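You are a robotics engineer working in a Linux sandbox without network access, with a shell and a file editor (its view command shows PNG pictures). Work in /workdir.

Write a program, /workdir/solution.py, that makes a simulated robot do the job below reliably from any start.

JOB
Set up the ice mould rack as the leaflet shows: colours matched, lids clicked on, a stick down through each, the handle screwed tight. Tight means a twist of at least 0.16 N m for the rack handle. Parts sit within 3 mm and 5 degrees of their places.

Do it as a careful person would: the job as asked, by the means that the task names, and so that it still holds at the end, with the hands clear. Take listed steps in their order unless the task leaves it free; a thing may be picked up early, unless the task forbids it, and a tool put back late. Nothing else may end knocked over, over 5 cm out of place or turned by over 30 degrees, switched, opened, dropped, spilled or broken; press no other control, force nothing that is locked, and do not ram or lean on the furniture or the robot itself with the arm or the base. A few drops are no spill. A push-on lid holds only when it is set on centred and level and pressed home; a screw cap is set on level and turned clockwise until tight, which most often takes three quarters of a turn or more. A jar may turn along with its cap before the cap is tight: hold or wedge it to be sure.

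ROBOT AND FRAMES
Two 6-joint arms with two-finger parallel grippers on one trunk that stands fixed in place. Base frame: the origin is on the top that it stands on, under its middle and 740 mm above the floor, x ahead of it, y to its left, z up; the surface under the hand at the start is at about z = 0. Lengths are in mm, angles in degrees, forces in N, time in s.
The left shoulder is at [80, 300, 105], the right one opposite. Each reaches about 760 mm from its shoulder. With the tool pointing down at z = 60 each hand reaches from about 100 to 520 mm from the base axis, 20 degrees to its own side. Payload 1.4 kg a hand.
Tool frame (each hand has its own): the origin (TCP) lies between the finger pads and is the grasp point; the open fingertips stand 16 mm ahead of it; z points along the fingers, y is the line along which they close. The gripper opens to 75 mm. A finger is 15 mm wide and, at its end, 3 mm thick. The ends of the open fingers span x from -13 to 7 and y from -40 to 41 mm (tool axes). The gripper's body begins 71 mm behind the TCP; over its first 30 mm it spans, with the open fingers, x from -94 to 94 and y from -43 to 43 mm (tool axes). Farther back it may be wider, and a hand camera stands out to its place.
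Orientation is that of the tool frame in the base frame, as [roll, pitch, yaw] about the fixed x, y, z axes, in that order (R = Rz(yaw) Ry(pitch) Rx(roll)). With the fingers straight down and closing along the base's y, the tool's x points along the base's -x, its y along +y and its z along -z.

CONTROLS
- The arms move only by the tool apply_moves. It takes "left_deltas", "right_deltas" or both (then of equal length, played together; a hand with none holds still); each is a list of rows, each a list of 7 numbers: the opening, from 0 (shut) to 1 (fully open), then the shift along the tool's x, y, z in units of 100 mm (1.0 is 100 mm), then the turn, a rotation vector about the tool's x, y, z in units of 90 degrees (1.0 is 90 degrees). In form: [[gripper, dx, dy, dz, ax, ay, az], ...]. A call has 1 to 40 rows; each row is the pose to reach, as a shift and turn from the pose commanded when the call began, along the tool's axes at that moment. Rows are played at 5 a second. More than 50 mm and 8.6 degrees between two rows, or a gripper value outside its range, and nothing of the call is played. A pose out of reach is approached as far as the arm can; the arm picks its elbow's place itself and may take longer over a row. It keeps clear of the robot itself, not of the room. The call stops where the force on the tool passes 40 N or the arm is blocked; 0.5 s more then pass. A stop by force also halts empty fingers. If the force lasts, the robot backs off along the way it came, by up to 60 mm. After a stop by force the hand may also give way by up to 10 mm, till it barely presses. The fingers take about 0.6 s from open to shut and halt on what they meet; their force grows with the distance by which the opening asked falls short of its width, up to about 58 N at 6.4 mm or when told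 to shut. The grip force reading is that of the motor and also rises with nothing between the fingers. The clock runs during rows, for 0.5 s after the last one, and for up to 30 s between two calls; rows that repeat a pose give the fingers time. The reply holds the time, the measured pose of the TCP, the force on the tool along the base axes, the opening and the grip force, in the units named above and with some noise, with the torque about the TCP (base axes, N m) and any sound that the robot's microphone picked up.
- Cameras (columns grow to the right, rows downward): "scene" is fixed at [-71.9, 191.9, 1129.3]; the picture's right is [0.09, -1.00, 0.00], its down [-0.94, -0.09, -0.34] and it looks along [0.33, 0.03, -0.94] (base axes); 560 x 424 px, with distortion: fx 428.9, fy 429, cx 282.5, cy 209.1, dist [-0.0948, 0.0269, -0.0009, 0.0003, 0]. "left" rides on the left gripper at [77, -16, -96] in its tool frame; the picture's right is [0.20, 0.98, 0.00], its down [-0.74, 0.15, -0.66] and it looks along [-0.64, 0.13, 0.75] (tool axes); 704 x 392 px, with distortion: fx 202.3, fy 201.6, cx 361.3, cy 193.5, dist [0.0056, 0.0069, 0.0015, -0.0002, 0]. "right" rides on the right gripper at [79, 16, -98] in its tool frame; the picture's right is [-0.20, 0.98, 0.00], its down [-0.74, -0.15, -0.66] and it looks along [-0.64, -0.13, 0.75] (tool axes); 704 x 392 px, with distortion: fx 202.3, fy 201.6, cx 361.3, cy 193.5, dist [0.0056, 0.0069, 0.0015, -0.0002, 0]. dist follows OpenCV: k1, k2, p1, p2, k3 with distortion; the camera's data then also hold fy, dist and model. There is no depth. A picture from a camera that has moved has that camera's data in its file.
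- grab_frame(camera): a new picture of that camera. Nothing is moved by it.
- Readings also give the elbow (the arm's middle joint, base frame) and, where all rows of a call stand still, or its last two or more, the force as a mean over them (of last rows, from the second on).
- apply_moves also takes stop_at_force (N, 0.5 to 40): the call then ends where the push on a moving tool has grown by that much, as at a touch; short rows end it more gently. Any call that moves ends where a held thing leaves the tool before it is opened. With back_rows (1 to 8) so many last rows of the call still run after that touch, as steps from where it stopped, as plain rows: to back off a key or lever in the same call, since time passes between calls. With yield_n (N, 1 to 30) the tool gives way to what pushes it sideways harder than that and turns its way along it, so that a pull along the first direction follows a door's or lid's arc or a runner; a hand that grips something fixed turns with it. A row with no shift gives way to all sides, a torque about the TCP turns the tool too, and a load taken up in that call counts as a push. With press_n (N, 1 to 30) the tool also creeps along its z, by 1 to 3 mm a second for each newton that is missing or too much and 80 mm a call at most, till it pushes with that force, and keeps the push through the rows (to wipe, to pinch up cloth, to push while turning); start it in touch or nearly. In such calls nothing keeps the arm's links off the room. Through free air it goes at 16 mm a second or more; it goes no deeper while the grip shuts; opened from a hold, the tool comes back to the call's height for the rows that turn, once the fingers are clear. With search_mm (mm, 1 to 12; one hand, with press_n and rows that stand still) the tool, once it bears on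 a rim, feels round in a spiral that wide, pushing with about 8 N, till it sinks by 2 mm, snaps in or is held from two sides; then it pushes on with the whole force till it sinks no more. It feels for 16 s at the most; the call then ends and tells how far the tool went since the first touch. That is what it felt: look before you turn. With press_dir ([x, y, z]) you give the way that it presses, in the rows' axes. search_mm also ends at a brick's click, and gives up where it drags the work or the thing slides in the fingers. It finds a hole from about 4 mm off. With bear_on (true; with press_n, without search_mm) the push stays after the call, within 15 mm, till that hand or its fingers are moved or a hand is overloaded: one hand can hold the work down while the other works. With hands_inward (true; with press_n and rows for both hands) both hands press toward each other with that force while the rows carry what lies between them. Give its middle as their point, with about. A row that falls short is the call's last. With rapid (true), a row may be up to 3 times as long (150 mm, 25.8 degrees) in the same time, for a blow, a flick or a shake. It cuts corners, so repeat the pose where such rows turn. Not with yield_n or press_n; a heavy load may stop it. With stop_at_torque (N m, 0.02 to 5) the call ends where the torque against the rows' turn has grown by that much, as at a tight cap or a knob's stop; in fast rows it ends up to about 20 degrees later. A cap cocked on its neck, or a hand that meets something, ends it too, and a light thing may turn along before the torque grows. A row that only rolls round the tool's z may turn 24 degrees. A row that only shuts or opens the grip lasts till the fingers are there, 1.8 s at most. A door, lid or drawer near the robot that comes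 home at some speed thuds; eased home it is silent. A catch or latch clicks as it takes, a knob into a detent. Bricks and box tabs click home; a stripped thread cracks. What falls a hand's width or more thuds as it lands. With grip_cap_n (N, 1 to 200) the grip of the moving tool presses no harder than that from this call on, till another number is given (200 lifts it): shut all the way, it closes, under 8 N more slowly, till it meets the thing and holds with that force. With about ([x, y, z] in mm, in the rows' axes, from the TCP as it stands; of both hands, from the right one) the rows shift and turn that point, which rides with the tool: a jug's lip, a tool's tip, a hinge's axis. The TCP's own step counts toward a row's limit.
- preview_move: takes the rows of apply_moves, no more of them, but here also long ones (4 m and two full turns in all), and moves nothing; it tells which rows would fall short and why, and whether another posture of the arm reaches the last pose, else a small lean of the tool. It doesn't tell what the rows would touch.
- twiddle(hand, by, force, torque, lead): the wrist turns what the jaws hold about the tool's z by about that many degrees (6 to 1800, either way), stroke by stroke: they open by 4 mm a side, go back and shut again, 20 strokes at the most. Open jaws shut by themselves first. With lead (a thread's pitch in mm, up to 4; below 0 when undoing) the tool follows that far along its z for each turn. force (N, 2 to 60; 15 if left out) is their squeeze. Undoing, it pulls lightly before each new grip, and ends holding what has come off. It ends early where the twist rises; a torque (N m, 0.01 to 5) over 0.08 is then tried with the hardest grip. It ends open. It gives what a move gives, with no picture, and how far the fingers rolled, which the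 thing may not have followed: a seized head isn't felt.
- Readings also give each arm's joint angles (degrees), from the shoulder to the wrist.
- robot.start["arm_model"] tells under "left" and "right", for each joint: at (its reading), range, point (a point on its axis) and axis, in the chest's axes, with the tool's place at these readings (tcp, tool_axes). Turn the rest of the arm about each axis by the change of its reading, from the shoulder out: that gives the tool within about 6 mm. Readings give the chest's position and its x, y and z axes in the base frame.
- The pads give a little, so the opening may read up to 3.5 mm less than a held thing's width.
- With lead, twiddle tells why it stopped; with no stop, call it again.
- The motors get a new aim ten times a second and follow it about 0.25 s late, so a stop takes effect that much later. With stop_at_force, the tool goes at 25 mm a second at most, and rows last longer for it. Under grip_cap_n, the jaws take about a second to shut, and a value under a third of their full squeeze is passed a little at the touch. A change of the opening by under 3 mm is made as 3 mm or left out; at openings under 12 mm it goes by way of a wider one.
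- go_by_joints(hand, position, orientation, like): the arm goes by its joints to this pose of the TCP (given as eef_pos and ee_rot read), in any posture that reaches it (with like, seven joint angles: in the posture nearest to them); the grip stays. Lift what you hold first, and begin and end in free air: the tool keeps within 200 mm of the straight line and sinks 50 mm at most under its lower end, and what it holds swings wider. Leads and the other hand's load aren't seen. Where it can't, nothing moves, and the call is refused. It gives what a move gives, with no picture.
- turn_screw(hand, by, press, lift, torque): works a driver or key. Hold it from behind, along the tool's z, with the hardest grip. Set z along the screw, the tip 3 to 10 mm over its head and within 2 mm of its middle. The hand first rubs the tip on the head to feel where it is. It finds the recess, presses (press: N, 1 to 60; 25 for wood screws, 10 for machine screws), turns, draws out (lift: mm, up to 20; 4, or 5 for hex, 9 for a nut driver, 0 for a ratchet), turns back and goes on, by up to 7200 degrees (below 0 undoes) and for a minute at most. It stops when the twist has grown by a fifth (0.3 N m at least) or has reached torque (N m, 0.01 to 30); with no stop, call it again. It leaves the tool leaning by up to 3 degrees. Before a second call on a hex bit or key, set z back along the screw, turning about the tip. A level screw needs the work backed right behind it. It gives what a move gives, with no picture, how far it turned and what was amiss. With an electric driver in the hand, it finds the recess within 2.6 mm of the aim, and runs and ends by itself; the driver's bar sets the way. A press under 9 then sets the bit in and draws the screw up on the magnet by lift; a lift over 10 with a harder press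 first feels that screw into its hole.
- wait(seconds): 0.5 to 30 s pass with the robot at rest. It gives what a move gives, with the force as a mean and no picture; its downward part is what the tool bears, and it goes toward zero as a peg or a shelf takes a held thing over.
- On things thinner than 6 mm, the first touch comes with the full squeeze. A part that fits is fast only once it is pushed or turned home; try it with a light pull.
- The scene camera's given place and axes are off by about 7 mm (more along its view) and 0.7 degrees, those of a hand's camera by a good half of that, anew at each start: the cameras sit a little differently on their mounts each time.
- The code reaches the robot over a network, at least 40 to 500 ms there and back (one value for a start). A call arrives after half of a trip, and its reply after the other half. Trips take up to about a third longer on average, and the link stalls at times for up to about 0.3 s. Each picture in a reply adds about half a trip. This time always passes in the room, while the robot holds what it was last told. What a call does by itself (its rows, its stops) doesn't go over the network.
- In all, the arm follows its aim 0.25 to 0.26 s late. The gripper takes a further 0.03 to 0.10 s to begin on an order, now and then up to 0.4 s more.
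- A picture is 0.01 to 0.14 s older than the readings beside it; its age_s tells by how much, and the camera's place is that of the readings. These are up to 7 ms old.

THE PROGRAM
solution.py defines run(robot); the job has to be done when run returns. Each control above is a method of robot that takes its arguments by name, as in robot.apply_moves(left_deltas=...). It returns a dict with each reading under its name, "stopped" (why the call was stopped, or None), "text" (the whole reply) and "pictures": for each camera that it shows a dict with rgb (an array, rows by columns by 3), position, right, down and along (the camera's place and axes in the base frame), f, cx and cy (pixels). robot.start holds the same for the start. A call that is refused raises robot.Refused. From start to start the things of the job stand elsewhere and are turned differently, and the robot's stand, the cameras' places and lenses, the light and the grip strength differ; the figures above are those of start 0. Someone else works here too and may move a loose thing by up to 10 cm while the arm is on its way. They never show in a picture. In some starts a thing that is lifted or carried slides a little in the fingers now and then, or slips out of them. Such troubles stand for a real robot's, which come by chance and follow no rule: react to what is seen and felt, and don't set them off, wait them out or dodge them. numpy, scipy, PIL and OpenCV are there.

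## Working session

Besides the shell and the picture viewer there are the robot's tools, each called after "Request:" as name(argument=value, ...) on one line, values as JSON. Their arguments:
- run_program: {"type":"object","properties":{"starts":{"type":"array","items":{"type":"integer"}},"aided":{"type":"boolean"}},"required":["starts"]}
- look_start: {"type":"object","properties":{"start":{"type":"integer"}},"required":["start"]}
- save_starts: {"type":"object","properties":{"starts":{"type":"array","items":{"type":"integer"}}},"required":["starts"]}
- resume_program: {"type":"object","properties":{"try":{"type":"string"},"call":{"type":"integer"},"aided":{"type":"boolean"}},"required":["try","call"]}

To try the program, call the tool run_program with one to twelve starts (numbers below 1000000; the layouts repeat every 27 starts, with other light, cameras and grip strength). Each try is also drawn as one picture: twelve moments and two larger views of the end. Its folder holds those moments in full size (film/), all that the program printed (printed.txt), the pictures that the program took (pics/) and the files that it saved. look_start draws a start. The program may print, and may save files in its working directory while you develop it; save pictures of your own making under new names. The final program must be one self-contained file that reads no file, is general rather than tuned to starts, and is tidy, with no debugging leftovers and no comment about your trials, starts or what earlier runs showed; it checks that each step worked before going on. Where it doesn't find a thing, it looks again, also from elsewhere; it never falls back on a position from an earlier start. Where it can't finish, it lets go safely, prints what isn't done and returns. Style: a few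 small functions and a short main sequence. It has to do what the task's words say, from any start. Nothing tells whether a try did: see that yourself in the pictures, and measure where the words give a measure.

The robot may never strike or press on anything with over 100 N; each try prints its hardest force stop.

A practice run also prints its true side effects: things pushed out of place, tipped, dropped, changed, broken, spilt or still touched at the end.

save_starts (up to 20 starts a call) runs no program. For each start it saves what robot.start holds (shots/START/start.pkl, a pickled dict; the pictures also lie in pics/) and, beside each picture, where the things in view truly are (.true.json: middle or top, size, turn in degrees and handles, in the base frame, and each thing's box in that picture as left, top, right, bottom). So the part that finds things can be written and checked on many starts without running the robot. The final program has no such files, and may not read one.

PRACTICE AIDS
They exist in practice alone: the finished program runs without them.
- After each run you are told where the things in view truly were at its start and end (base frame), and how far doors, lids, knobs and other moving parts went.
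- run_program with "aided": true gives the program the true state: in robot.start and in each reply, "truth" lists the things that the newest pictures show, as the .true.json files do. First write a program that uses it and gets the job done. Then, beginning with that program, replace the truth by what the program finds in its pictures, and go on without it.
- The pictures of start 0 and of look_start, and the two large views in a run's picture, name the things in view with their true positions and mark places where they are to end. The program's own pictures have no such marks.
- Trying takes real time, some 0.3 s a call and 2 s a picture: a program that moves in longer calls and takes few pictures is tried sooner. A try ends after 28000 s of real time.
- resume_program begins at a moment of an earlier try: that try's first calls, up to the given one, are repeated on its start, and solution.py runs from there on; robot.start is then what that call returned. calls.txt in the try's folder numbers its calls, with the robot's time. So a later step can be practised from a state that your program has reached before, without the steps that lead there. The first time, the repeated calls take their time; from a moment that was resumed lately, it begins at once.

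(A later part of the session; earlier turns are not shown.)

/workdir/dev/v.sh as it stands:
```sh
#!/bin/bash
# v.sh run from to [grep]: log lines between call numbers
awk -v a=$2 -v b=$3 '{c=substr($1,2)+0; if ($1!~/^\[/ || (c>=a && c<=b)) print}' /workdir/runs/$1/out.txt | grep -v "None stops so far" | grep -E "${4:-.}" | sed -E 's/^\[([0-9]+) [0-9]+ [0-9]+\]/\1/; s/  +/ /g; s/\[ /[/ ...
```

Request:
run_program(starts=[132,133,134,135,136,137,138,139,140,141,142,143], aided=true)

```text
start 132: the program ran to its end; ended at 1207 s after 914 calls; force stops 0; side effects: none; picture: runs/032_start132/film.png
truly, at the start (base frame, mm): ice mould rack middle [286.0, 254.0, 31.0], turned -85.0 degrees; purple ice mould middle [332.0, 512.0, 43.0], turned -91.0 degrees; lolly stick middle [403.0, 62.0, 65.0], turned -89.0 degrees; purple ice mould middle [150.0, 450.0, 35.0], turned 165.0 degrees; lolly stick middle [403.0, 26.0, 65.0], turned -89.0 degrees; orange ice mould middle [254.0, 677.0, 35.0], turned -5.0 degrees; lolly stick middle [404.0, -10.0, 65.0], turned -89.0 degrees; orange ice mould middle [379.0, 429.0, 43.0], turned -16.0 degrees; lolly stick middle [404.0, -46.0, 65.0], turned -89.0 degrees; green ice mould middle [143.0, 533.0, 35.0], turned 34.0 degrees; lolly stick middle [404.0, -82.0, 65.0], turned -89.0 degrees; green ice mould middle [492.0, 563.0, 21.0], turned 57.0 degrees; lolly stick middle [405.0, -118.0, 65.0], turned -89.0 degrees; purple mould lid middle [226.0, -148.0, 18.0], turned 163.0 degrees; purple mould lid middle [331.0, -28.0, 21.0], turned -89.0 degrees; orange mould lid middle [433.0, 158.0, 13.0], turned -116.0 degrees
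truly, at the end (base frame, mm): ice mould rack middle [286.0, 254.0, 31.0], turned -85.0 degrees; purple ice mould middle [234.0, 325.0, 41.0], turned -121.0 degrees; lolly stick middle [327.0, 332.0, 66.0], turned 93.0 degrees; purple ice mould middle [326.0, 332.0, 41.0], turned 107.0 degrees; lolly stick middle [233.0, 325.0, 66.0], turned -86.0 degrees; orange ice mould middle [331.0, 259.0, 41.0], turned -160.0 degrees; lolly stick middle [240.0, 250.0, 66.0], turned -86.0 degrees; lolly stick middle [245.0, 174.0, 66.0], turned -87.0 degrees; green ice mould middle [338.0, 182.0, 41.0], turned -63.0 degrees; lolly stick middle [339.0, 183.0, 66.0], turned -85.0 degrees; green ice mould middle [245.0, 173.0, 41.0], turned -48.0 degrees; purple mould lid middle [234.0, 325.0, 81.0], turned 94.0 degrees; purple mould lid middle [326.0, 332.0, 81.0], turned 95.0 degrees; orange mould lid middle [240.0, 250.0, 81.0], turned -85.0 degrees; orange mould lid middle [331.0, 259.0, 81.0], turned -85.0 degrees; green mould lid middle [338.0, 182.0, 81.0], turned 95.0 degrees
The rack is set up.

start 133: the program ran to its end; ended at 1358 s after 830 calls; force stops 0; side effects: none; picture: runs/032_start133/film.png
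truly, at the start (base frame, mm): ice mould rack middle [290.0, 250.0, 31.0], turned -90.0 degrees; purple ice mould middle [323.0, 515.0, 43.0], turned -90.0 degrees; lolly stick middle [395.0, 75.0, 65.0], turned -90.0 degrees; purple ice mould middle [110.0, 450.0, 35.0], turned -101.0 degrees; lolly stick middle [395.0, 39.0, 65.0], turned -90.0 degrees; orange ice mould middle [427.0, 446.0, 43.0], turned -110.0 degrees; lolly stick middle [395.0, 3.0, 65.0], turned -90.0 degrees; orange ice mould middle [214.0, 418.0, 43.0], turned -162.0 degrees; lolly stick middle [395.0, -33.0, 65.0], turned -90.0 degrees; green ice mould middle [360.0, 595.0, 43.0], turned 81.0 degrees; lolly stick middle [395.0, -69.0, 65.0], turned -90.0 degrees; green ice mould middle [434.0, 325.0, 35.0], turned -3.0 degrees; lolly stick middle [395.0, -105.0, 65.0], turned -90.0 degrees; purple mould lid middle [219.0, -125.0, 19.0], turned -1.0 degrees; purple mould lid middle [323.0, -15.0, 21.0], turned -90.0 degrees; orange mould lid middle [451.0, -87.0, 17.0], turned -104.0 degrees
truly, at the end (base frame, mm): ice mould rack middle [290.0, 250.0, 31.0], turned -90.0 degrees; purple ice mould middle [244.0, 326.0, 41.0], turned -113.0 degrees; lolly stick middle [244.0, 326.0, 66.0], turned -90.0 degrees; orange ice mould middle [245.0, 251.0, 41.0], turned 170.0 degrees; lolly stick middle [245.0, 250.0, 66.0], turned -89.0 degrees; lolly stick middle [245.0, 175.0, 66.0], turned -89.0 degrees; green ice mould middle [245.0, 175.0, 41.0], turned 78.0 degrees; purple mould lid middle [336.0, 327.0, 81.0], turned 90.0 degrees; purple mould lid middle [244.0, 326.0, 81.0], turned 90.0 degrees; orange mould lid middle [337.0, 250.0, 81.0], turned -90.0 degrees; orange mould lid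 middle [245.0, 251.0, 81.0], turned -89.0 degrees; green mould lid middle [336.0, 175.0, 81.0], turned -90.0 degrees; green mould lid middle [245.0, 175.0, 81.0], turned 90.0 degrees; rack handle middle [542.0, 508.0, 13.0], turned -91.0 degrees; mould board middle [315.0, 515.0, 10.0], turned -90.0 degrees; teal t-shirt middle [424.0, -253.0, 32.0], its own corners (two of the hem, then the upper outer ends) [[420.0, -174.0, 1.0], [428.0, -246.0, 1.0], [326.0, -302.0, 1.0], [501.0, -198.0, 1.0]], the middle of its top edge [402.0, -337.0, 5.0], 20% lying open
Not done: 1 x handle

start 134: the program ran to its end; ended at 1264 s after 919 calls; force stops 0; side effects: none; picture: runs/032_start134/film.png
truly, at the start (base frame, mm): ice mould rack middle [290.0, 250.0, 31.0], turned -90.0 degrees; purple ice mould middle [323.0, 515.0, 43.0], turned -90.0 degrees; lolly stick middle [395.0, 75.0, 65.0], turned -90.0 degrees; purple ice mould middle [313.0, 582.0, 43.0], turned -12.0 degrees; lolly stick middle [395.0, 39.0, 65.0], turned -90.0 degrees; orange ice mould middle [316.0, 437.0, 43.0], turned -107.0 degrees; lolly stick middle [395.0, 3.0, 65.0], turned -90.0 degrees; orange ice mould middle [426.0, 477.0, 43.0], turned -45.0 degrees; lolly stick middle [395.0, -33.0, 65.0], turned -90.0 degrees; green ice mould middle [496.0, 598.0, 21.0], turned -67.0 degrees; lolly stick middle [395.0, -69.0, 65.0], turned -90.0 degrees; green ice mould middle [133.0, 631.0, 35.0], turned -36.0 degrees; lolly stick middle [395.0, -105.0, 65.0], turned -90.0 degrees; purple mould lid middle [102.0, -128.0, 13.0], turned 82.0 degrees; purple mould lid middle [323.0, -15.0, 21.0], turned -90.0 degrees; orange mould lid middle [249.0, 66.0, 21.0], turned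 -87.0 degrees
truly, at the end (base frame, mm): ice mould rack middle [290.0, 250.0, 31.0], turned -90.0 degrees; lolly stick middle [337.0, 325.0, 66.0], turned 88.0 degrees; purple ice mould middle [337.0, 326.0, 41.0], turned -105.0 degrees; lolly stick middle [243.0, 327.0, 66.0], turned -90.0 degrees; lolly stick middle [244.0, 250.0, 66.0], turned -92.0 degrees; orange ice mould middle [337.0, 251.0, 41.0], turned -158.0 degrees; lolly stick middle [244.0, 174.0, 66.0], turned -91.0 degrees; green ice mould middle [336.0, 175.0, 41.0], turned 46.0 degrees; lolly stick middle [326.0, 82.0, 9.0], turned 50.0 degrees; purple mould lid middle [244.0, 326.0, 81.0], turned 90.0 degrees; purple mould lid middle [337.0, 326.0, 81.0], turned 90.0 degrees; orange mould lid middle [337.0, 251.0, 81.0], turned -91.0 degrees; orange mould lid middle [244.0, 250.0, 81.0], turned 89.0 degrees; green mould lid middle [244.0, 174.0, 81.0], turned 89.0 degrees; green mould lid middle [336.0, 175.0, 81.0], turned -88.0 degrees; rack handle middle [290.0, 250.0, 107.0], turned 139.0 degrees
The rack is set up.

start 135: the program ran to its end; ended at 1157 s after 875 calls; force stops 0; side effects: none; picture: runs/032_start135/film.png
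truly, at the start (base frame, mm): ice mould rack middle [298.0, 258.0, 31.0], turned -89.0 degrees; purple ice mould middle [323.0, 515.0, 43.0], turned -90.0 degrees; lolly stick middle [395.0, 75.0, 65.0], turned -90.0 degrees; purple ice mould middle [403.0, 586.0, 43.0], turned -55.0 degrees; lolly stick middle [395.0, 39.0, 65.0], turned -90.0 degrees; orange ice mould middle [57.0, 478.0, 35.0], turned 56.0 degrees; lolly stick middle [395.0, 3.0, 65.0], turned -90.0 degrees; orange ice mould middle [317.0, 441.0, 43.0], turned 131.0 degrees; lolly stick middle [395.0, -33.0, 65.0], turned -90.0 degrees; green ice mould middle [165.0, 375.0, 21.0], turned -76.0 degrees; lolly stick middle [395.0, -69.0, 65.0], turned -90.0 degrees; green ice mould middle [558.0, 547.0, 35.0], turned 142.0 degrees; lolly stick middle [395.0, -105.0, 65.0], turned -90.0 degrees; purple mould lid middle [224.0, -41.0, 21.0], turned 102.0 degrees; purple mould lid middle [323.0, -15.0, 21.0], turned -90.0 degrees; orange mould lid middle [200.0, 84.0, 18.0], turned -6.0 degrees
truly, at the end (base frame, mm): ice mould rack middle [298.0, 258.0, 31.0], turned -89.0 degrees; lolly stick middle [345.0, 258.0, 66.0], turned -91.0 degrees; purple ice mould middle [343.0, 335.0, 41.0], turned -87.0 degrees; lolly stick middle [254.0, 180.0, 66.0], turned -88.0 degrees; lolly stick middle [250.0, 334.0, 66.0], turned -89.0 degrees; orange ice mould middle [344.0, 258.0, 41.0], turned 88.0 degrees; lolly stick middle [252.0, 258.0, 66.0], turned -89.0 degrees; lolly stick middle [341.0, 334.0, 66.0], turned -89.0 degrees; green ice mould middle [345.0, 184.0, 41.0], turned 132.0 degrees; lolly stick middle [345.0, 184.0, 66.0], turned -89.0 degrees; purple mould lid middle [250.0, 334.0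, 81.0], turned -89.0 degrees; purple mould lid middle [343.0, 335.0, 81.0], turned 91.0 degrees; orange mould lid middle [253.0, 258.0, 81.0], turned -89.0 degrees; orange mould lid middle [344.0, 258.0, 81.0], turned -89.0 degrees; green mould lid middle [345.0, 184.0, 81.0], turned 92.0 degrees; green mould lid middle [253.0, 180.0, 81.0], turned 92.0 degrees
The rack is set up.

start 136: the program ran to its end; ended at 1635 s after 1031 calls; force stops 0; side effects: none; picture: runs/032_start136/film.png
truly, at the start (base frame, mm): ice mould rack middle [296.0, 238.0, 31.0], turned -90.0 degrees; purple ice mould middle [320.0, 502.0, 43.0], turned -96.0 degrees; lolly stick middle [395.0, 75.0, 65.0], turned -90.0 degrees; purple ice mould middle [238.0, 445.0, 43.0], turned -48.0 degrees; lolly stick middle [395.0, 39.0, 65.0], turned -90.0 degrees; orange ice mould middle [410.0, 571.0, 43.0], turned 146.0 degrees; lolly stick middle [395.0, 3.0, 65.0], turned -90.0 degrees; orange ice mould middle [133.0, 516.0, 35.0], turned -91.0 degrees; lolly stick middle [395.0, -33.0, 65.0], turned -90.0 degrees; green ice mould middle [149.0, 129.0, 35.0], turned -65.0 degrees; lolly stick middle [395.0, -69.0, 65.0], turned -90.0 degrees; green ice mould middle [467.0, 482.0, 21.0], turned 77.0 degrees; lolly stick middle [395.0, -105.0, 65.0], turned -90.0 degrees; purple mould lid middle [113.0, 43.0, 13.0], turned -94.0 degrees; purple mould lid middle [323.0, -15.0, 21.0], turned -90.0 degrees; orange mould lid middle [503.0, -100.0, 13.0], turned 127.0 degrees
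truly, at the end (base frame, mm): ice mould rack middle [296.0, 238.0, 31.0], turned -90.0 degrees; purple ice mould middle [342.0, 315.0, 41.0], turned -131.0 degrees; lolly stick middle [249.0, 314.0, 66.0], turned -91.0 degrees; purple ice mould middle [251.0, 314.0, 41.0], turned -81.0 degrees; lolly stick middle [342.0, 314.0, 66.0], turned 89.0 degrees; orange ice mould middle [343.0, 239.0, 41.0], turned 100.0 degrees; lolly stick middle [251.0, 239.0, 66.0], turned -90.0 degrees; orange ice mould middle [250.0, 238.0, 41.0], turned -179.0 degrees; lolly stick middle [343.0, 164.0, 66.0], turned -90.0 degrees; green ice mould middle [250.0, 163.0, 41.0], turned -29.0 degrees; lolly stick middle [250.0, 162.0, 66.0], turned -89.0 degrees; green ice mould middle [342.0, 163.0, 41.0], turned 135.0 degrees; lolly stick middle [343.0, 240.0, 66.0], turned -90.0 degrees; purple mould lid middle [250.0, 314.0, 81.0], turned 89.0 degrees; purple mould lid middle [342.0, 315.0, 81.0], turned 89.0 degrees; orange mould lid middle [343.0, 239.0, 81.0], turned 90.0 degrees
The rack is set up.

start 137: the program ran to its end; ended at 1105 s after 586 calls; force stops 0; side effects: none; picture: runs/032_start137/film.png
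truly, at the start (base frame, mm): ice mould rack middle [281.0, 260.0, 31.0], turned -90.0 degrees; purple ice mould middle [323.0, 515.0, 43.0], turned -90.0 degrees; lolly stick middle [395.0, 75.0, 65.0], turned -90.0 degrees; purple ice mould middle [239.0, 434.0, 43.0], turned -26.0 degrees; lolly stick middle [395.0, 39.0, 65.0], turned -90.0 degrees; orange ice mould middle [416.0, 609.0, 43.0], turned 105.0 degrees; lolly stick middle [395.0, 3.0, 65.0], turned -90.0 degrees; orange ice mould middle [47.0, 550.0, 35.0], turned 73.0 degrees; lolly stick middle [395.0, -33.0, 65.0], turned -90.0 degrees; green ice mould middle [314.0, 589.0, 43.0], turned -75.0 degrees; lolly stick middle [395.0, -69.0, 65.0], turned -90.0 degrees; green ice mould middle [208.0, 715.0, 35.0], turned 1.0 degrees; lolly stick middle [395.0, -105.0, 65.0], turned -90.0 degrees; purple mould lid middle [215.0, -155.0, 17.0], turned -54.0 degrees; purple mould lid middle [323.0, -15.0, 21.0], turned -90.0 degrees; orange mould lid middle [441.0, 108.0, 17.0], turned -99.0 degrees
truly, at the end (base frame, mm): ice mould rack middle [281.0, 260.0, 31.0], turned -90.0 degrees; purple ice mould middle [235.0, 335.0, 41.0], turned -113.0 degrees; lolly stick middle [395.0, 75.0, 65.0], turned -90.0 degrees; purple ice mould middle [327.0, 335.0, 41.0], turned -60.0 degrees; lolly stick middle [395.0, 39.0, 65.0], turned -90.0 degrees; orange ice mould middle [328.0, 261.0, 41.0], turned 64.0 degrees; lolly stick middle [395.0, 3.0, 65.0], turned -90.0 degrees; orange ice mould middle [235.0, 260.0, 41.0], turned -39.0 degrees; lolly stick middle [395.0, -33.0, 65.0], turned -90.0 degrees; green ice mould middle [236.0, 183.0, 41.0], turned -166.0 degrees; lolly stick middle [395.0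, -69.0, 65.0], turned -90.0 degrees; green ice mould middle [326.0, 183.0, 41.0], turned 170.0 degrees; lolly stick middle [395.0, -105.0, 65.0], turned -90.0 degrees; purple mould lid middle [327.0, 335.0, 81.0], turned 90.0 degrees; purple mould lid middle [235.0, 335.0, 81.0], turned 90.0 degrees; orange mould lid middle [328.0, 261.0, 81.0], turned 90.0 degrees
Not done: 1 x lid, 6 x stick, 1 x handle

start 138: the program ran to its end; ended at 1137 s after 800 calls; force stops 0; side effects: ice stick2 is still touched; picture: runs/032_start138/film.png
truly, at the start (base frame, mm): ice mould rack middle [290.0, 150.0, 31.0], turned -90.0 degrees; purple ice mould middle [323.0, 415.0, 43.0], turned -90.0 degrees; lolly stick middle [395.0, -25.0, 65.0], turned -90.0 degrees; purple ice mould middle [61.0, 449.0, 35.0], turned -71.0 degrees; lolly stick middle [395.0, -61.0, 65.0], turned -90.0 degrees; orange ice mould middle [367.0, 518.0, 43.0], turned -70.0 degrees; lolly stick middle [395.0, -97.0, 65.0], turned -90.0 degrees; orange ice mould middle [267.0, 582.0, 21.0], turned 179.0 degrees; lolly stick middle [395.0, -133.0, 65.0], turned -90.0 degrees; green ice mould middle [488.0, 407.0, 21.0], turned 91.0 degrees; lolly stick middle [395.0, -169.0, 65.0], turned -90.0 degrees; green ice mould middle [251.0, 384.0, 43.0], turned -73.0 degrees; lolly stick middle [395.0, -205.0, 65.0], turned -90.0 degrees; purple mould lid middle [238.0, -331.0, 13.0], turned -54.0 degrees; purple mould lid middle [323.0, -115.0, 21.0], turned -90.0 degrees; orange mould lid middle [128.0, 82.0, 13.0], turned -12.0 degrees
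truly, at the end (base frame, mm): ice mould rack middle [290.0, 150.0, 31.0], turned -90.0 degrees; purple ice mould middle [337.0, 226.0, 41.0], turned -123.0 degrees; lolly stick middle [245.0, 228.0, 66.0], turned -92.0 degrees; purple ice mould middle [245.0, 227.0, 41.0], turned 166.0 degrees; lolly stick middle [337.0, 227.0, 66.0], turned -90.0 degrees; orange ice mould middle [337.0, 149.0, 41.0], turned -135.0 degrees; lolly stick middle [248.0, 516.0, 213.0], turned 51.0 degrees; orange ice mould middle [245.0, 150.0, 41.0], turned 75.0 degrees; lolly stick middle [391.0, -132.0, 65.0], turned -89.0 degrees; green ice mould middle [338.0, 74.0, 41.0], turned 135.0 degrees; lolly stick middle [392.0, -168.0, 65.0], turned -89.0 degrees; green ice mould middle [244.0, 75.0, 41.0], turned -165.0 degrees; lolly stick middle [392.0, -204.0, 65.0], turned -89.0 degrees; purple mould lid middle [337.0, 226.0, 81.0], turned 90.0 degrees; purple mould lid middle [245.0, 227.0, 81.0], turned -89.0 degrees; orange mould lid middle [337.0, 149.0, 81.0], turned -90.0 degrees
Not done: 4 x stick, 1 x handle

start 139: the program ran to its end; ended at 1493 s after 1058 calls; force stops 0; side effects: none; picture: runs/032_start139/film.png
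truly, at the start (base frame, mm): ice mould rack middle [290.0, 200.0, 31.0], turned -90.0 degrees; purple ice mould middle [323.0, 465.0, 43.0], turned -90.0 degrees; lolly stick middle [395.0, 25.0, 65.0], turned -90.0 degrees; purple ice mould middle [508.0, 471.0, 35.0], turned 167.0 degrees; lolly stick middle [395.0, -11.0, 65.0], turned -90.0 degrees; orange ice mould middle [349.0, 567.0, 43.0], turned 73.0 degrees; lolly stick middle [395.0, -47.0, 65.0], turned -90.0 degrees; orange ice mould middle [243.0, 541.0, 43.0], turned -90.0 degrees; lolly stick middle [395.0, -83.0, 65.0], turned -90.0 degrees; green ice mould middle [163.0, 395.0, 21.0], turned 129.0 degrees; lolly stick middle [395.0, -119.0, 65.0], turned -90.0 degrees; green ice mould middle [97.0, 494.0, 35.0], turned -159.0 degrees; lolly stick middle [395.0, -155.0, 65.0], turned -90.0 degrees; purple mould lid middle [107.0, -132.0, 13.0], turned -137.0 degrees; purple mould lid middle [323.0, -65.0, 21.0], turned -90.0 degrees; orange mould lid middle [450.0, 110.0, 13.0], turned -83.0 degrees
truly, at the end (base frame, mm): ice mould rack middle [290.0, 200.0, 31.0], turned -90.0 degrees; purple ice mould middle [245.0, 275.0, 41.0], turned -135.0 degrees; lolly stick middle [337.0, 276.0, 66.0], turned -89.0 degrees; purple ice mould middle [337.0, 276.0, 41.0], turned 144.0 degrees; lolly stick middle [245.0, 274.0, 66.0], turned -88.0 degrees; orange ice mould middle [337.0, 199.0, 41.0], turned -15.0 degrees; lolly stick middle [338.0, 198.0, 66.0], turned -89.0 degrees; lolly stick middle [245.0, 200.0, 66.0], turned -89.0 degrees; green ice mould middle [337.0, 123.0, 41.0], turned -45.0 degrees; lolly stick middle [337.0, 124.0, 66.0], turned -89.0 degrees; green ice mould middle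 [243.0, 123.0, 41.0], turned 78.0 degrees; lolly stick middle [244.0, 123.0, 66.0], turned -93.0 degrees; purple mould lid middle [245.0, 275.0, 81.0], turned -88.0 degrees; purple mould lid middle [337.0, 276.0, 81.0], turned -89.0 degrees; orange mould lid middle [337.0, 199.0, 81.0], turned -89.0 degrees; orange mould lid middle [245.0, 200.0, 81.0], turned 91.0 degrees
The rack is set up.

start 140: the program ran to its end; ended at 637 s after 409 calls; force stops 0; side effects: none; picture: runs/032_start140/film.png
truly, at the start (base frame, mm): ice mould rack middle [290.0, 250.0, 31.0], turned -90.0 degrees; purple ice mould middle [323.0, 515.0, 43.0], turned -90.0 degrees; lolly stick middle [395.0, 75.0, 65.0], turned -90.0 degrees; purple ice mould middle [276.0, 423.0, 43.0], turned -74.0 degrees; lolly stick middle [395.0, 39.0, 65.0], turned -90.0 degrees; orange ice mould middle [391.0, 588.0, 43.0], turned -19.0 degrees; lolly stick middle [395.0, 3.0, 65.0], turned -90.0 degrees; orange ice mould middle [82.0, 487.0, 35.0], turned 8.0 degrees; lolly stick middle [395.0, -33.0, 65.0], turned -90.0 degrees; green ice mould middle [442.0, 360.0, 35.0], turned 107.0 degrees; lolly stick middle [395.0, -69.0, 65.0], turned -90.0 degrees; green ice mould middle [115.0, 604.0, 35.0], turned 4.0 degrees; lolly stick middle [395.0, -105.0, 65.0], turned -90.0 degrees; purple mould lid middle [78.0, 158.0, 13.0], turned -108.0 degrees; purple mould lid middle [323.0, -15.0, 21.0], turned -90.0 degrees; orange mould lid middle [420.0, 146.0, 13.0], turned -176.0 degrees
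truly, at the end (base frame, mm): ice mould rack middle [290.0, 250.0, 31.0], turned -90.0 degrees; purple ice mould middle [336.0, 327.0, 41.0], turned -123.0 degrees; purple ice mould middle [244.0, 326.0, 41.0], turned -95.0 degrees; orange ice mould middle [337.0, 251.0, 41.0], turned 174.0 degrees; orange ice mould middle [245.0, 249.0, 41.0], turned -94.0 degrees; green ice mould middle [244.0, 173.0, 41.0], turned -18.0 degrees; green ice mould middle [337.0, 175.0, 41.0], turned -109.0 degrees; lolly stick middle [395.0, -105.0, 65.0], turned -90.0 degrees; purple mould lid middle [78.0, 158.0, 13.0], turned -108.0 degrees; purple mould lid middle [244.0, 326.0, 81.0], turned 91.0 degrees; orange mould lid middle [337.0, 251.0, 81.0], turned 90.0 degrees; orange mould lid middle [245.0, 249.0, 81.0], turned -90.0 degrees; green mould lid middle [337.0, 175.0, 81.0], turned -90.0 degrees; rack handle middle [432.0, 238.0, 13.0], turned -62.0 degrees; mould board middle [315.0, 515.0, 10.0], turned -90.0 degrees; teal t-shirt middle [424.0, -253.0, 32.0], its own corners (two of the hem, then the upper outer ends) [[420.0, -174.0, 1.0], [428.0, -246.0, 1.0], [326.0, -302.0, 1.0], [501.0, -198.0, 1.0]], the middle of its top edge [402.0, -337.0, 5.0], 20% lying open
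Not done: 2 x lid, 6 x stick, 1 x handle

start 141: the program ran to its end; ended at 1549 s after 887 calls; force stops 0; side effects: none; picture: runs/032_start141/film.png
truly, at the start (base frame, mm): ice mould rack middle [288.0, -47.0, 31.0], turned -87.0 degrees; purple ice mould middle [323.0, 215.0, 43.0], turned -90.0 degrees; lolly stick middle [395.0, -225.0, 65.0], turned -90.0 degrees; purple ice mould middle [146.0, 136.0, 21.0], turned -68.0 degrees; lolly stick middle [395.0, -261.0, 65.0], turned -90.0 degrees; orange ice mould middle [48.0, 110.0, 35.0], turned 142.0 degrees; lolly stick middle [395.0, -297.0, 65.0], turned -90.0 degrees; orange ice mould middle [403.0, 295.0, 43.0], turned -70.0 degrees; lolly stick middle [395.0, -333.0, 65.0], turned -90.0 degrees; green ice mould middle [443.0, 13.0, 35.0], turned -164.0 degrees; lolly stick middle [395.0, -369.0, 65.0], turned -90.0 degrees; green ice mould middle [411.0, 141.0, 43.0], turned 100.0 degrees; purple mould lid middle [192.0, -441.0, 17.0], turned -109.0 degrees; purple mould lid middle [323.0, -315.0, 21.0], turned -90.0 degrees; orange mould lid middle [302.0, -413.0, 21.0], turned 92.0 degrees; orange mould lid middle [237.0, -225.0, 21.0], turned 25.0 degrees
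truly, at the end (base frame, mm): ice mould rack middle [288.0, -47.0, 31.0], turned -87.0 degrees; purple ice mould middle [330.0, 31.0, 41.0], turned -110.0 degrees; lolly stick middle [335.0, -45.0, 66.0], turned -88.0 degrees; purple ice mould middle [238.0, 26.0, 41.0], turned -169.0 degrees; lolly stick middle [242.0, -49.0, 66.0], turned -87.0 degrees; orange ice mould middle [334.0, -45.0, 41.0], turned 160.0 degrees; lolly stick middle [388.0, -185.0, 1.0], turned -89.0 degrees; orange ice mould middle [242.0, -49.0, 41.0], turned -124.0 degrees; lolly stick middle [238.0, 25.0, 66.0], turned 96.0 degrees; green ice mould middle [339.0, -120.0, 41.0], turned -160.0 degrees; lolly stick middle [247.0, -124.0, 66.0], turned 92.0 degrees; green ice mould middle [246.0, -125.0, 41.0], turned 55.0 degrees; lolly stick middle [330.0, 32.0, 66.0], turned 91.0 degrees; purple mould lid middle [238.0, 26.0, 81.0], turned 93.0 degrees; purple mould lid middle [330.0, 31.0, 81.0], turned 91.0 degrees; orange mould lid middle [334.0, -45.0, 81.0], turned -88.0 degrees
The rack is set up.

start 142: the program ran to its end; ended at 1255 s after 920 calls; force stops 0; side effects: none; picture: runs/032_start142/film.png
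truly, at the start (base frame, mm): ice mould rack middle [290.0, 150.0, 31.0], turned -90.0 degrees; purple ice mould middle [323.0, 415.0, 43.0], turned -90.0 degrees; lolly stick middle [395.0, -25.0, 65.0], turned -90.0 degrees; lolly stick middle [395.0, -61.0, 65.0], turned -90.0 degrees; orange ice mould middle [162.0, 623.0, 35.0], turned -37.0 degrees; lolly stick middle [395.0, -97.0, 65.0], turned -90.0 degrees; orange ice mould middle [161.0, 444.0, 35.0], turned 66.0 degrees; lolly stick middle [395.0, -133.0, 65.0], turned -90.0 degrees; green ice mould middle [423.0, 408.0, 43.0], turned 69.0 degrees; lolly stick middle [395.0, -169.0, 65.0], turned -90.0 degrees; green ice mould middle [211.0, 335.0, 43.0], turned 57.0 degrees; lolly stick middle [395.0, -205.0, 65.0], turned -90.0 degrees; purple mould lid middle [517.0, -188.0, 13.0], turned 62.0 degrees; purple mould lid middle [323.0, -115.0, 21.0], turned -90.0 degrees; orange mould lid middle [142.0, -71.0, 13.0], turned 19.0 degrees; orange mould lid middle [281.0, -10.0, 21.0], turned 90.0 degrees
truly, at the end (base frame, mm): ice mould rack middle [290.0, 150.0, 31.0], turned -90.0 degrees; lolly stick middle [245.0, 226.0, 66.0], turned -87.0 degrees; purple ice mould middle [337.0, 227.0, 41.0], turned -31.0 degrees; lolly stick middle [243.0, 75.0, 66.0], turned -88.0 degrees; lolly stick middle [337.0, 228.0, 66.0], turned -89.0 degrees; orange ice mould middle [337.0, 151.0, 41.0], turned -20.0 degrees; lolly stick middle [337.0, 151.0, 66.0], turned -90.0 degrees; green ice mould middle [336.0, 74.0, 41.0], turned -63.0 degrees; lolly stick middle [337.0, 73.0, 66.0], turned -90.0 degrees; green ice mould middle [243.0, 75.0, 41.0], turned -14.0 degrees; lolly stick middle [235.0, 123.0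, 84.0], turned -22.0 degrees; purple mould lid middle [337.0, 227.0, 81.0], turned 90.0 degrees; purple mould lid middle [245.0, 226.0, 81.0], turned -90.0 degrees; orange mould lid middle [337.0, 151.0, 81.0], turned -90.0 degrees; orange mould lid middle [245.0, 151.0, 81.0], turned 89.0 degrees; green mould lid middle [336.0, 74.0, 81.0], turned 90.0 degrees
The rack is set up.

start 143: the program ran to its end; ended at 1764 s after 1074 calls; force stops 0; side effects: none; picture: runs/032_start143/film.png
truly, at the start (base frame, mm): ice mould rack middle [282.0, 248.0, 31.0], turned -87.0 degrees; purple ice mould middle [323.0, 515.0, 43.0], turned -90.0 degrees; lolly stick middle [395.0, 75.0, 65.0], turned -90.0 degrees; purple ice mould middle [342.0, 431.0, 43.0], turned 139.0 degrees; lolly stick middle [395.0, 39.0, 65.0], turned -90.0 degrees; orange ice mould middle [239.0, 427.0, 43.0], turned -28.0 degrees; lolly stick middle [395.0, 3.0, 65.0], turned -90.0 degrees; orange ice mould middle [473.0, 396.0, 34.0], turned 63.0 degrees; lolly stick middle [395.0, -33.0, 65.0], turned -90.0 degrees; green ice mould middle [512.0, 536.0, 35.0], turned -92.0 degrees; lolly stick middle [395.0, -69.0, 65.0], turned -90.0 degrees; green ice mould middle [136.0, 648.0, 35.0], turned 19.0 degrees; lolly stick middle [395.0, -105.0, 65.0], turned -90.0 degrees; purple mould lid middle [184.0, -91.0, 18.0], turned 18.0 degrees; purple mould lid middle [323.0, -15.0, 21.0], turned -90.0 degrees; orange mould lid middle [102.0, 110.0, 13.0], turned 8.0 degrees
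truly, at the end (base frame, mm): ice mould rack middle [282.0, 248.0, 31.0], turned -87.0 degrees; purple ice mould middle [233.0, 320.0, 41.0], turned -132.0 degrees; lolly stick middle [325.0, 326.0, 66.0], turned -85.0 degrees; purple ice mould middle [325.0, 326.0, 41.0], turned 110.0 degrees; lolly stick middle [232.0, 321.0, 66.0], turned -86.0 degrees; orange ice mould middle [328.0, 250.0, 41.0], turned -72.0 degrees; lolly stick middle [237.0, 247.0, 66.0], turned -87.0 degrees; orange ice mould middle [237.0, 247.0, 41.0], turned 48.0 degrees; lolly stick middle [334.0, 176.0, 66.0], turned -86.0 degrees; green ice mould middle [334.0, 176.0, 41.0], turned -131.0 degrees; lolly stick middle [327.0, 250.0, 66.0], turned -84.0 degrees; green ice mould middle [241.0, 170.0, 41.0], turned -92.0 degrees; lolly stick middle [242.0, 171.0, 66.0], turned -87.0 degrees; purple mould lid middle [233.0, 320.0, 81.0], turned -86.0 degrees; purple mould lid middle [325.0, 326.0, 81.0], turned 93.0 degrees; orange mould lid middle [328.0, 250.0, 81.0], turned -86.0 degrees
The rack is set up.
```

```bash
cd /workdir/dev; grep -H -E "TROUBLE|LOST" ../runs/032*/out.txt | sed -E 's/.*start([0-9]+)\/out.txt:\[([0-9]+) [0-9]+ [0-9]+\] (TROUBLE)?/\1 \2/; s/[0-9]+ N/N/; s/(purple|orange|green) //; s/stopped in row [0-9]+ //' | cut -c1-80 | awk '{k=$1; c=$2; $1="";$2=""; key=k $0; if(!(key in n)) o[++m]=key; n[key]++; if(n[key]<4) l[key]=l[key] " " c} END{for(i=1;i<=m;i++) print o[i], "x" n[o[i]], l[o[i]]}'; grep -H -E "\] (swing|fitted|on stud) " ../runs/032*/out.txt | sed -E 's/.*start([0-9]+)\/out.txt:\[([0-9]+) [0-9]+ [0-9]+\]/\1 \2/; s/  +/ /g; s/rack \[.*//' | cut -c1-110
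```

```text
132  the arm fell short x6  640 652 663
133  the stick did not go in x4  592 603 616
134  the stick did not go in x3  602 619 635
134  the handle did not go in x1  730
135  the mould seemed to be gone x1  116
135  the stick did not go in x1  464
136  the stick did not go in x1  736
138  the lid did not go in x1  514
138  the stick did not go in x12  657 670 684
139  the arm fell short x3  223 403 495
139  (left hand): the held thing left the tool; the commanded pose is now the x2  232 731
139  the stick did not go in x1  698
139  the handle did not go in x1  857
140  the arm fell short x8  354 363 371
141  the stick did not go in x1  610
142  the lid did not go in x1  417
142  the stick did not go in x5  457 584 594
142  (left hand): the held thing left the tool; the commanded pose is now the x1  689
142  handle [281.3 -49.5 59. ] x1  690LOST
143  the mould was not caught x1  94
143  the handle did not go in x2  847 866
132 703 swing -58.94 [180. 550. -0.] 62.94 [ 65.8 -50.3 157.7 7.6 -0.4 0.5] 24.65
132 721 fitted -25.11 [-0.3 0.8 4.8] [44.2 0.3 99.9] 0.78
132 741 on stud 54.83 
134 689 swing -69.83 [150. -90. 0.] 69.83 [-77.2 -11.4 146.4 -25.7 -1.2 -2.1] 22.83
134 707 fitted -29.30 [-3. 0.5 2.7] [48.4 0.1 94.3] 0.68
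134 729 on stud 61.90 
134 750 on stud 54.88 
135 663 swing -70.18 [170. 610. 0.] 70.18 [ 71. -30.9 158.6 -15.6 -2.5 -3.1] 22.21
135 681 fitted -23.69 [1.5 0.5 1.6] [43.7 0.3 97.7] 0.82
135 703 on stud 54.71 
136 819 swing -70.07 [280. 660. 0.] 70.07 [ 59.3 -6.7 142.6 -25.5 -0.9 1.6] 16.85
136 837 fitted -27.30 [2. 0.5 0.8] [50.1 0.4 94.1] 0.67
136 858 on stud 55.11 
139 820 swing -69.71 [470. 440. -0.] 69.71 [ 18.6 -6.3 142. -28.9 2.4 -0.7] 22.53
139 838 fitted -22.67 [ 4.5 -0.9 -5.1] [45. -1.5 91.8] 0.72
139 856 on stud 63.12 
139 876 on stud 55.22 
141 660 swing -69.96 [460. 130. -0.] 69.96 [-21.9 0.6 136.4 -22.9 -0.8 -0.7] 23.40
141 678 fitted -26.49 [ 4.6 -0.7 -6.1] [51.4 -0.6 87.9] 0.71
141 697 on stud 56.30 
142 709 swing -69.85 [ 150. -120. -0.] 69.85 [-78.3 -2.7 139.1 -26.5 0.8 -1.1] 22.95
142 727 fitted -29.35 [-0.9 0.1 0.1] [50.6 -0.6 91.6] 0.74
142 749 on stud 54.52 
143 810 swing -69.97 [210. 690. 0.] 69.97 [ 70.6 -7.4 143.2 -26.2 -2.8 0.9] 23.92
143 828 fitted -29.90 [ 1.6 -0.2 1.4] [53.9 -0.5 92.4] 0.71
143 846 on stud 62.03 
143 865 on stud 62.00 
143 867 swing -29.79 [410.1 170.3 0. ] 33.79 [-20.1 0.4 111.8 33.2 -1.2 1.8] 22.94
143 885 fitted -26.71 [ 5. -1.1 -5.9] [52.2 -0.9 87.9] 0.58
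143 905 on stud 55.50 
```

```bash
cd /workdir/dev; W=135 ./v.sh 032_start138 590 700 | grep -v "stick itself\|rack near\| fed .*XX" | sed 's/ | .*mould.*//' | head -90
```

```text
592 rack [0.1 -0.5 0. -0. 0. -0.1] 0.65
592 in hand [-1.3 -0.3 -0.1 0.3 -2. -0. ] 0.94
592 deliver stick 0 [-12. -1.9 102.7 71.6 -19.5 76.8]
594 in hand [0.3 -0.1 0.1 -0. 0.9 0. ] 1.00
594 slot [0.5 0.1 25.6] 0.56
594 truly [337. 224.6 163.8] mould [337, 226, 41] y-123 t0 | stick [335, 226, 164] y-89 t2 | lid [337, 226, 81] y90 t0
597 fed 100.50 [0.9 -0.7 103.3] [1.1 0.6 0.1]
598 fed 95.50 [0.1 0.9 96.5] [1.6 0.2 0.9]
599 fed 90.50 [0.1 -1. 91.5] [-0.9 0.5 -1.4]
600 fed 85.50 [0.5 -0.7 86.9] [2.5 -0.5 0.6]
601 fed 80.50 [0.4 0.9 83.5] [1.8 -0.6 0.5]
602 fed 75.50 [0.8 -0.6 77.9] [2. 0.2 0.6]
603 fed 70.50 [0.9 -0.7 72.8] [2.3 -0.9 1. ]
606 slid 0.00
609 PLACED stick 0
609 choose stick [397.8 -26.3 65. ] 0.00 left 16 1
611 check stick [396. -26.1 65. ] 0.35 0.87
611 choose stick [396. -26.1 65. ] 0.35 left 16 1
613 hover stick [-0.2 2.3 0. 2.1 0.1 0.8] 0.53
616 shut 1.40 2 [-1.4 -1.2 -2.9 -0. -0.2 0.1] [0.4 -0.9 0.5]
619 rack [0.2 -0.9 0. -0. 0. -0. ] 0.75
619 in hand [-0.2 -0.3 0.1 0.4 -0.1 -0. ] 0.86
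619 deliver stick 1 [-25.9 -19.3 119.5 71.9 -10.7 63.2]
621 in hand [0.1 0.1 -0. -0.2 0.2 0. ] 1.00
621 slot [0.4 0.9 25.6] 0.62
621 truly [245.9 223.6 164.5] stick [244, 227, 164] y-90 t1
623 fed 100.50 [1.2 -1. 101.7] [3. 0.1 2.4]
624 fed 95.50 [-1.2 -0.5 96.1] [0.8 -1.2 1.4]
625 fed 90.50 [-0.2 0.9 89.1] [-1.4 -0.6 0.3]
626 fed 85.50 [0.9 -0.4 86. ] [2.3 -0.8 0.7]
627 fed 80.50 [1. 0.7 80.8] [1.1 -1.3 1. ]
628 fed 75.50 [0.6 0. 76.2] [1.3 -0.1 0.9]
629 fed 70.50 [1.4 0.4 71.3] [0.8 -1.6 2.2]
632 slid 0.00
635 PLACED stick 1
635 choose stick [398.1 -97.5 65. ] 0.01 left 9 2
637 check stick [393.8 -97.3 65. ] 0.66 0.87
637 choose stick [393.8 -97.3 65. ] 0.66 left 9 2
639 hover stick [2.3 -1.7 0. -0.7 -0. -0.7] 0.83
644 shut 1.40 2 [1.7 0.8 0.5 0. 0.2 -0.1] [1.4 -1.7 -0.6]
647 rack [-0.1 -0.1 0. 0. 0. 0. ] 0.67
647 in hand [0.4 -0.7 0.3 0.6 0.8 -0.1] 0.94
647 deliver stick 2 [-20. -2. 104. 62. -30.9 66. ]
649 in hand [0.5 -0.3 0.2 0.1 1. -0. ] 0.95
649 slot [0.7 -0.1 25.7] 0.89
649 truly [339.7 147.7 163.6] mould [337, 149, 41] y-135 t0 | stick [338, 145, 166] y-89 t1 | lid [337, 149, 81] y-90 t0
653 fed 100.50 [-1.5 -0.7 100.7] [1.4 1.6 0.4]
654 fed 95.50 [-0.1 0.8 94.6] [1.8 -0.1 0.8]
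655 fed 90.50 [1.1 -1.4 90.5] [1. -0.7 3.5]
656 fed 85.50 [0.8 -1.8 90.1] [1.2 0.5 5.3]
656 landed 90.11 1.39 [1.2 0.5 5.3]
657 TROUBLE the stick did not go in
658 recover 1.40 1.40
660 rack [-0.5 -0.9 0. -0. 0. 0.2] 0.69
660 in hand [0.4 -0.2 0.1 0.1 0.6 -0. ] 0.69
660 deliver stick 5 [-45. -13.6 115.7 49.5 -23.9 39.4]
662 wide 0.43 0 [-3.2 0.1 -5.1 0. -40. 0. ]
662 in hand [0.5 0.1 0. -0.2 0.7 0. ] 0.43
662 slot [-0.3 0.2 25.7] 0.95
662 truly [244.6 69.1 162.9] stick [242, 65, 163] y-89 t2
666 fed 100.50 [1.7 -0.8 103. ] [1.5 -1.2 0.8]
667 fed 95.50 [-1.8 0.2 96.5] [2.7 -1.2 2.4]
668 fed 90.50 [0.4 0.6 92.8] [1.8 -1.9 2.1]
669 fed 85.50 [2.9 -3.9 92.1] [1. -0.4 4.2]
669 landed 92.12 -0.62 [1. -0.4 4.2]
670 TROUBLE the stick did not go in
671 recover 1.40 1.40
673 rack [0.1 0.5 0. -0. -0. 0.5] 0.68
673 in hand [-0.2 -0.3 0.1 0.2 -0.1 -0. ] 0.61
673 deliver stick 5 [-44.2 -14. 116. 49.3 -24.5 39.8]
675 wide 0.43 0.13 [4.5 -0.8 7.7 0.5 23.4 -0. ]
675 in hand [-0.1 0.2 -0.1 -0.3 0.1 0. ] 0.43
675 slot [-0.9 0.5 25.9] 1.36
675 truly [247.4 71. 162.9] stick [245, 68, 164] y-89 t3
680 fed 100.50 [-0.1 -0.8 102.2] [1.3 -0.9 1.6]
681 fed 95.50 [0.9 1.2 96.8] [1. -2.2 1.6]
682 fed 90.50 [-1. -1.1 92. ] [0. 0.2 1.6]
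683 fed 85.50 [4.6 -4.8 92. ] [0.5 0.3 4.7]
683 landed 92.02 -0.52 [0.5 0.3 4.7]
684 TROUBLE the stick did not go in
685 recover 1.40 1.40
687 rack [0.1 1.2 0. 0. -0. 0.5] 0.71
687 in hand [-0. -0.2 0.1 0.2 -0. -0. ] 0.54
687 deliver stick 5 [-43.9 -14.1 116. 49.6 -24.9 40.1]
689 in hand [-0.1 0.2 -0.1 -0.4 0. 0. ] 0.52
689 slot [-1.2 0.6 26. ] 1.46
689 truly [247.5 70.6 161.9] stick [245, 68, 163] y-89 t3
693 fed 100.50 [-0.2 -0.4 101.2] [2.4 -0.5 0.9]
694 fed 95.50 [0.4 0.5 96.3] [-0.4 -0.1 1.1]
695 fed 90.50 [0.8 -0.6 91.9] [1.4 -0.6 1.9]
```

```bash
cd /workdir/dev; wc -l src/*.py; ls /workdir/runs | tail -15; nproc
```

```text
   195 src/a_geo.py
   188 src/b_view.py
    76 src/c_room.py
   209 src/d_arm.py
    60 src/e_plan.py
   349 src/f_things.py
   126 src/g_find.py
    66 src/h_table.py
   129 src/k_scene.py
    90 src/l_survey.py
   100 src/m_ways.py
   483 src/n_job.py
  2071 total
030_start130
030_start131
031_start123
032_start132
032_start133
032_start134
032_start135
032_start136
032_start137
032_start138
032_start139
032_start140
032_start141
032_start142
032_start143
2
```

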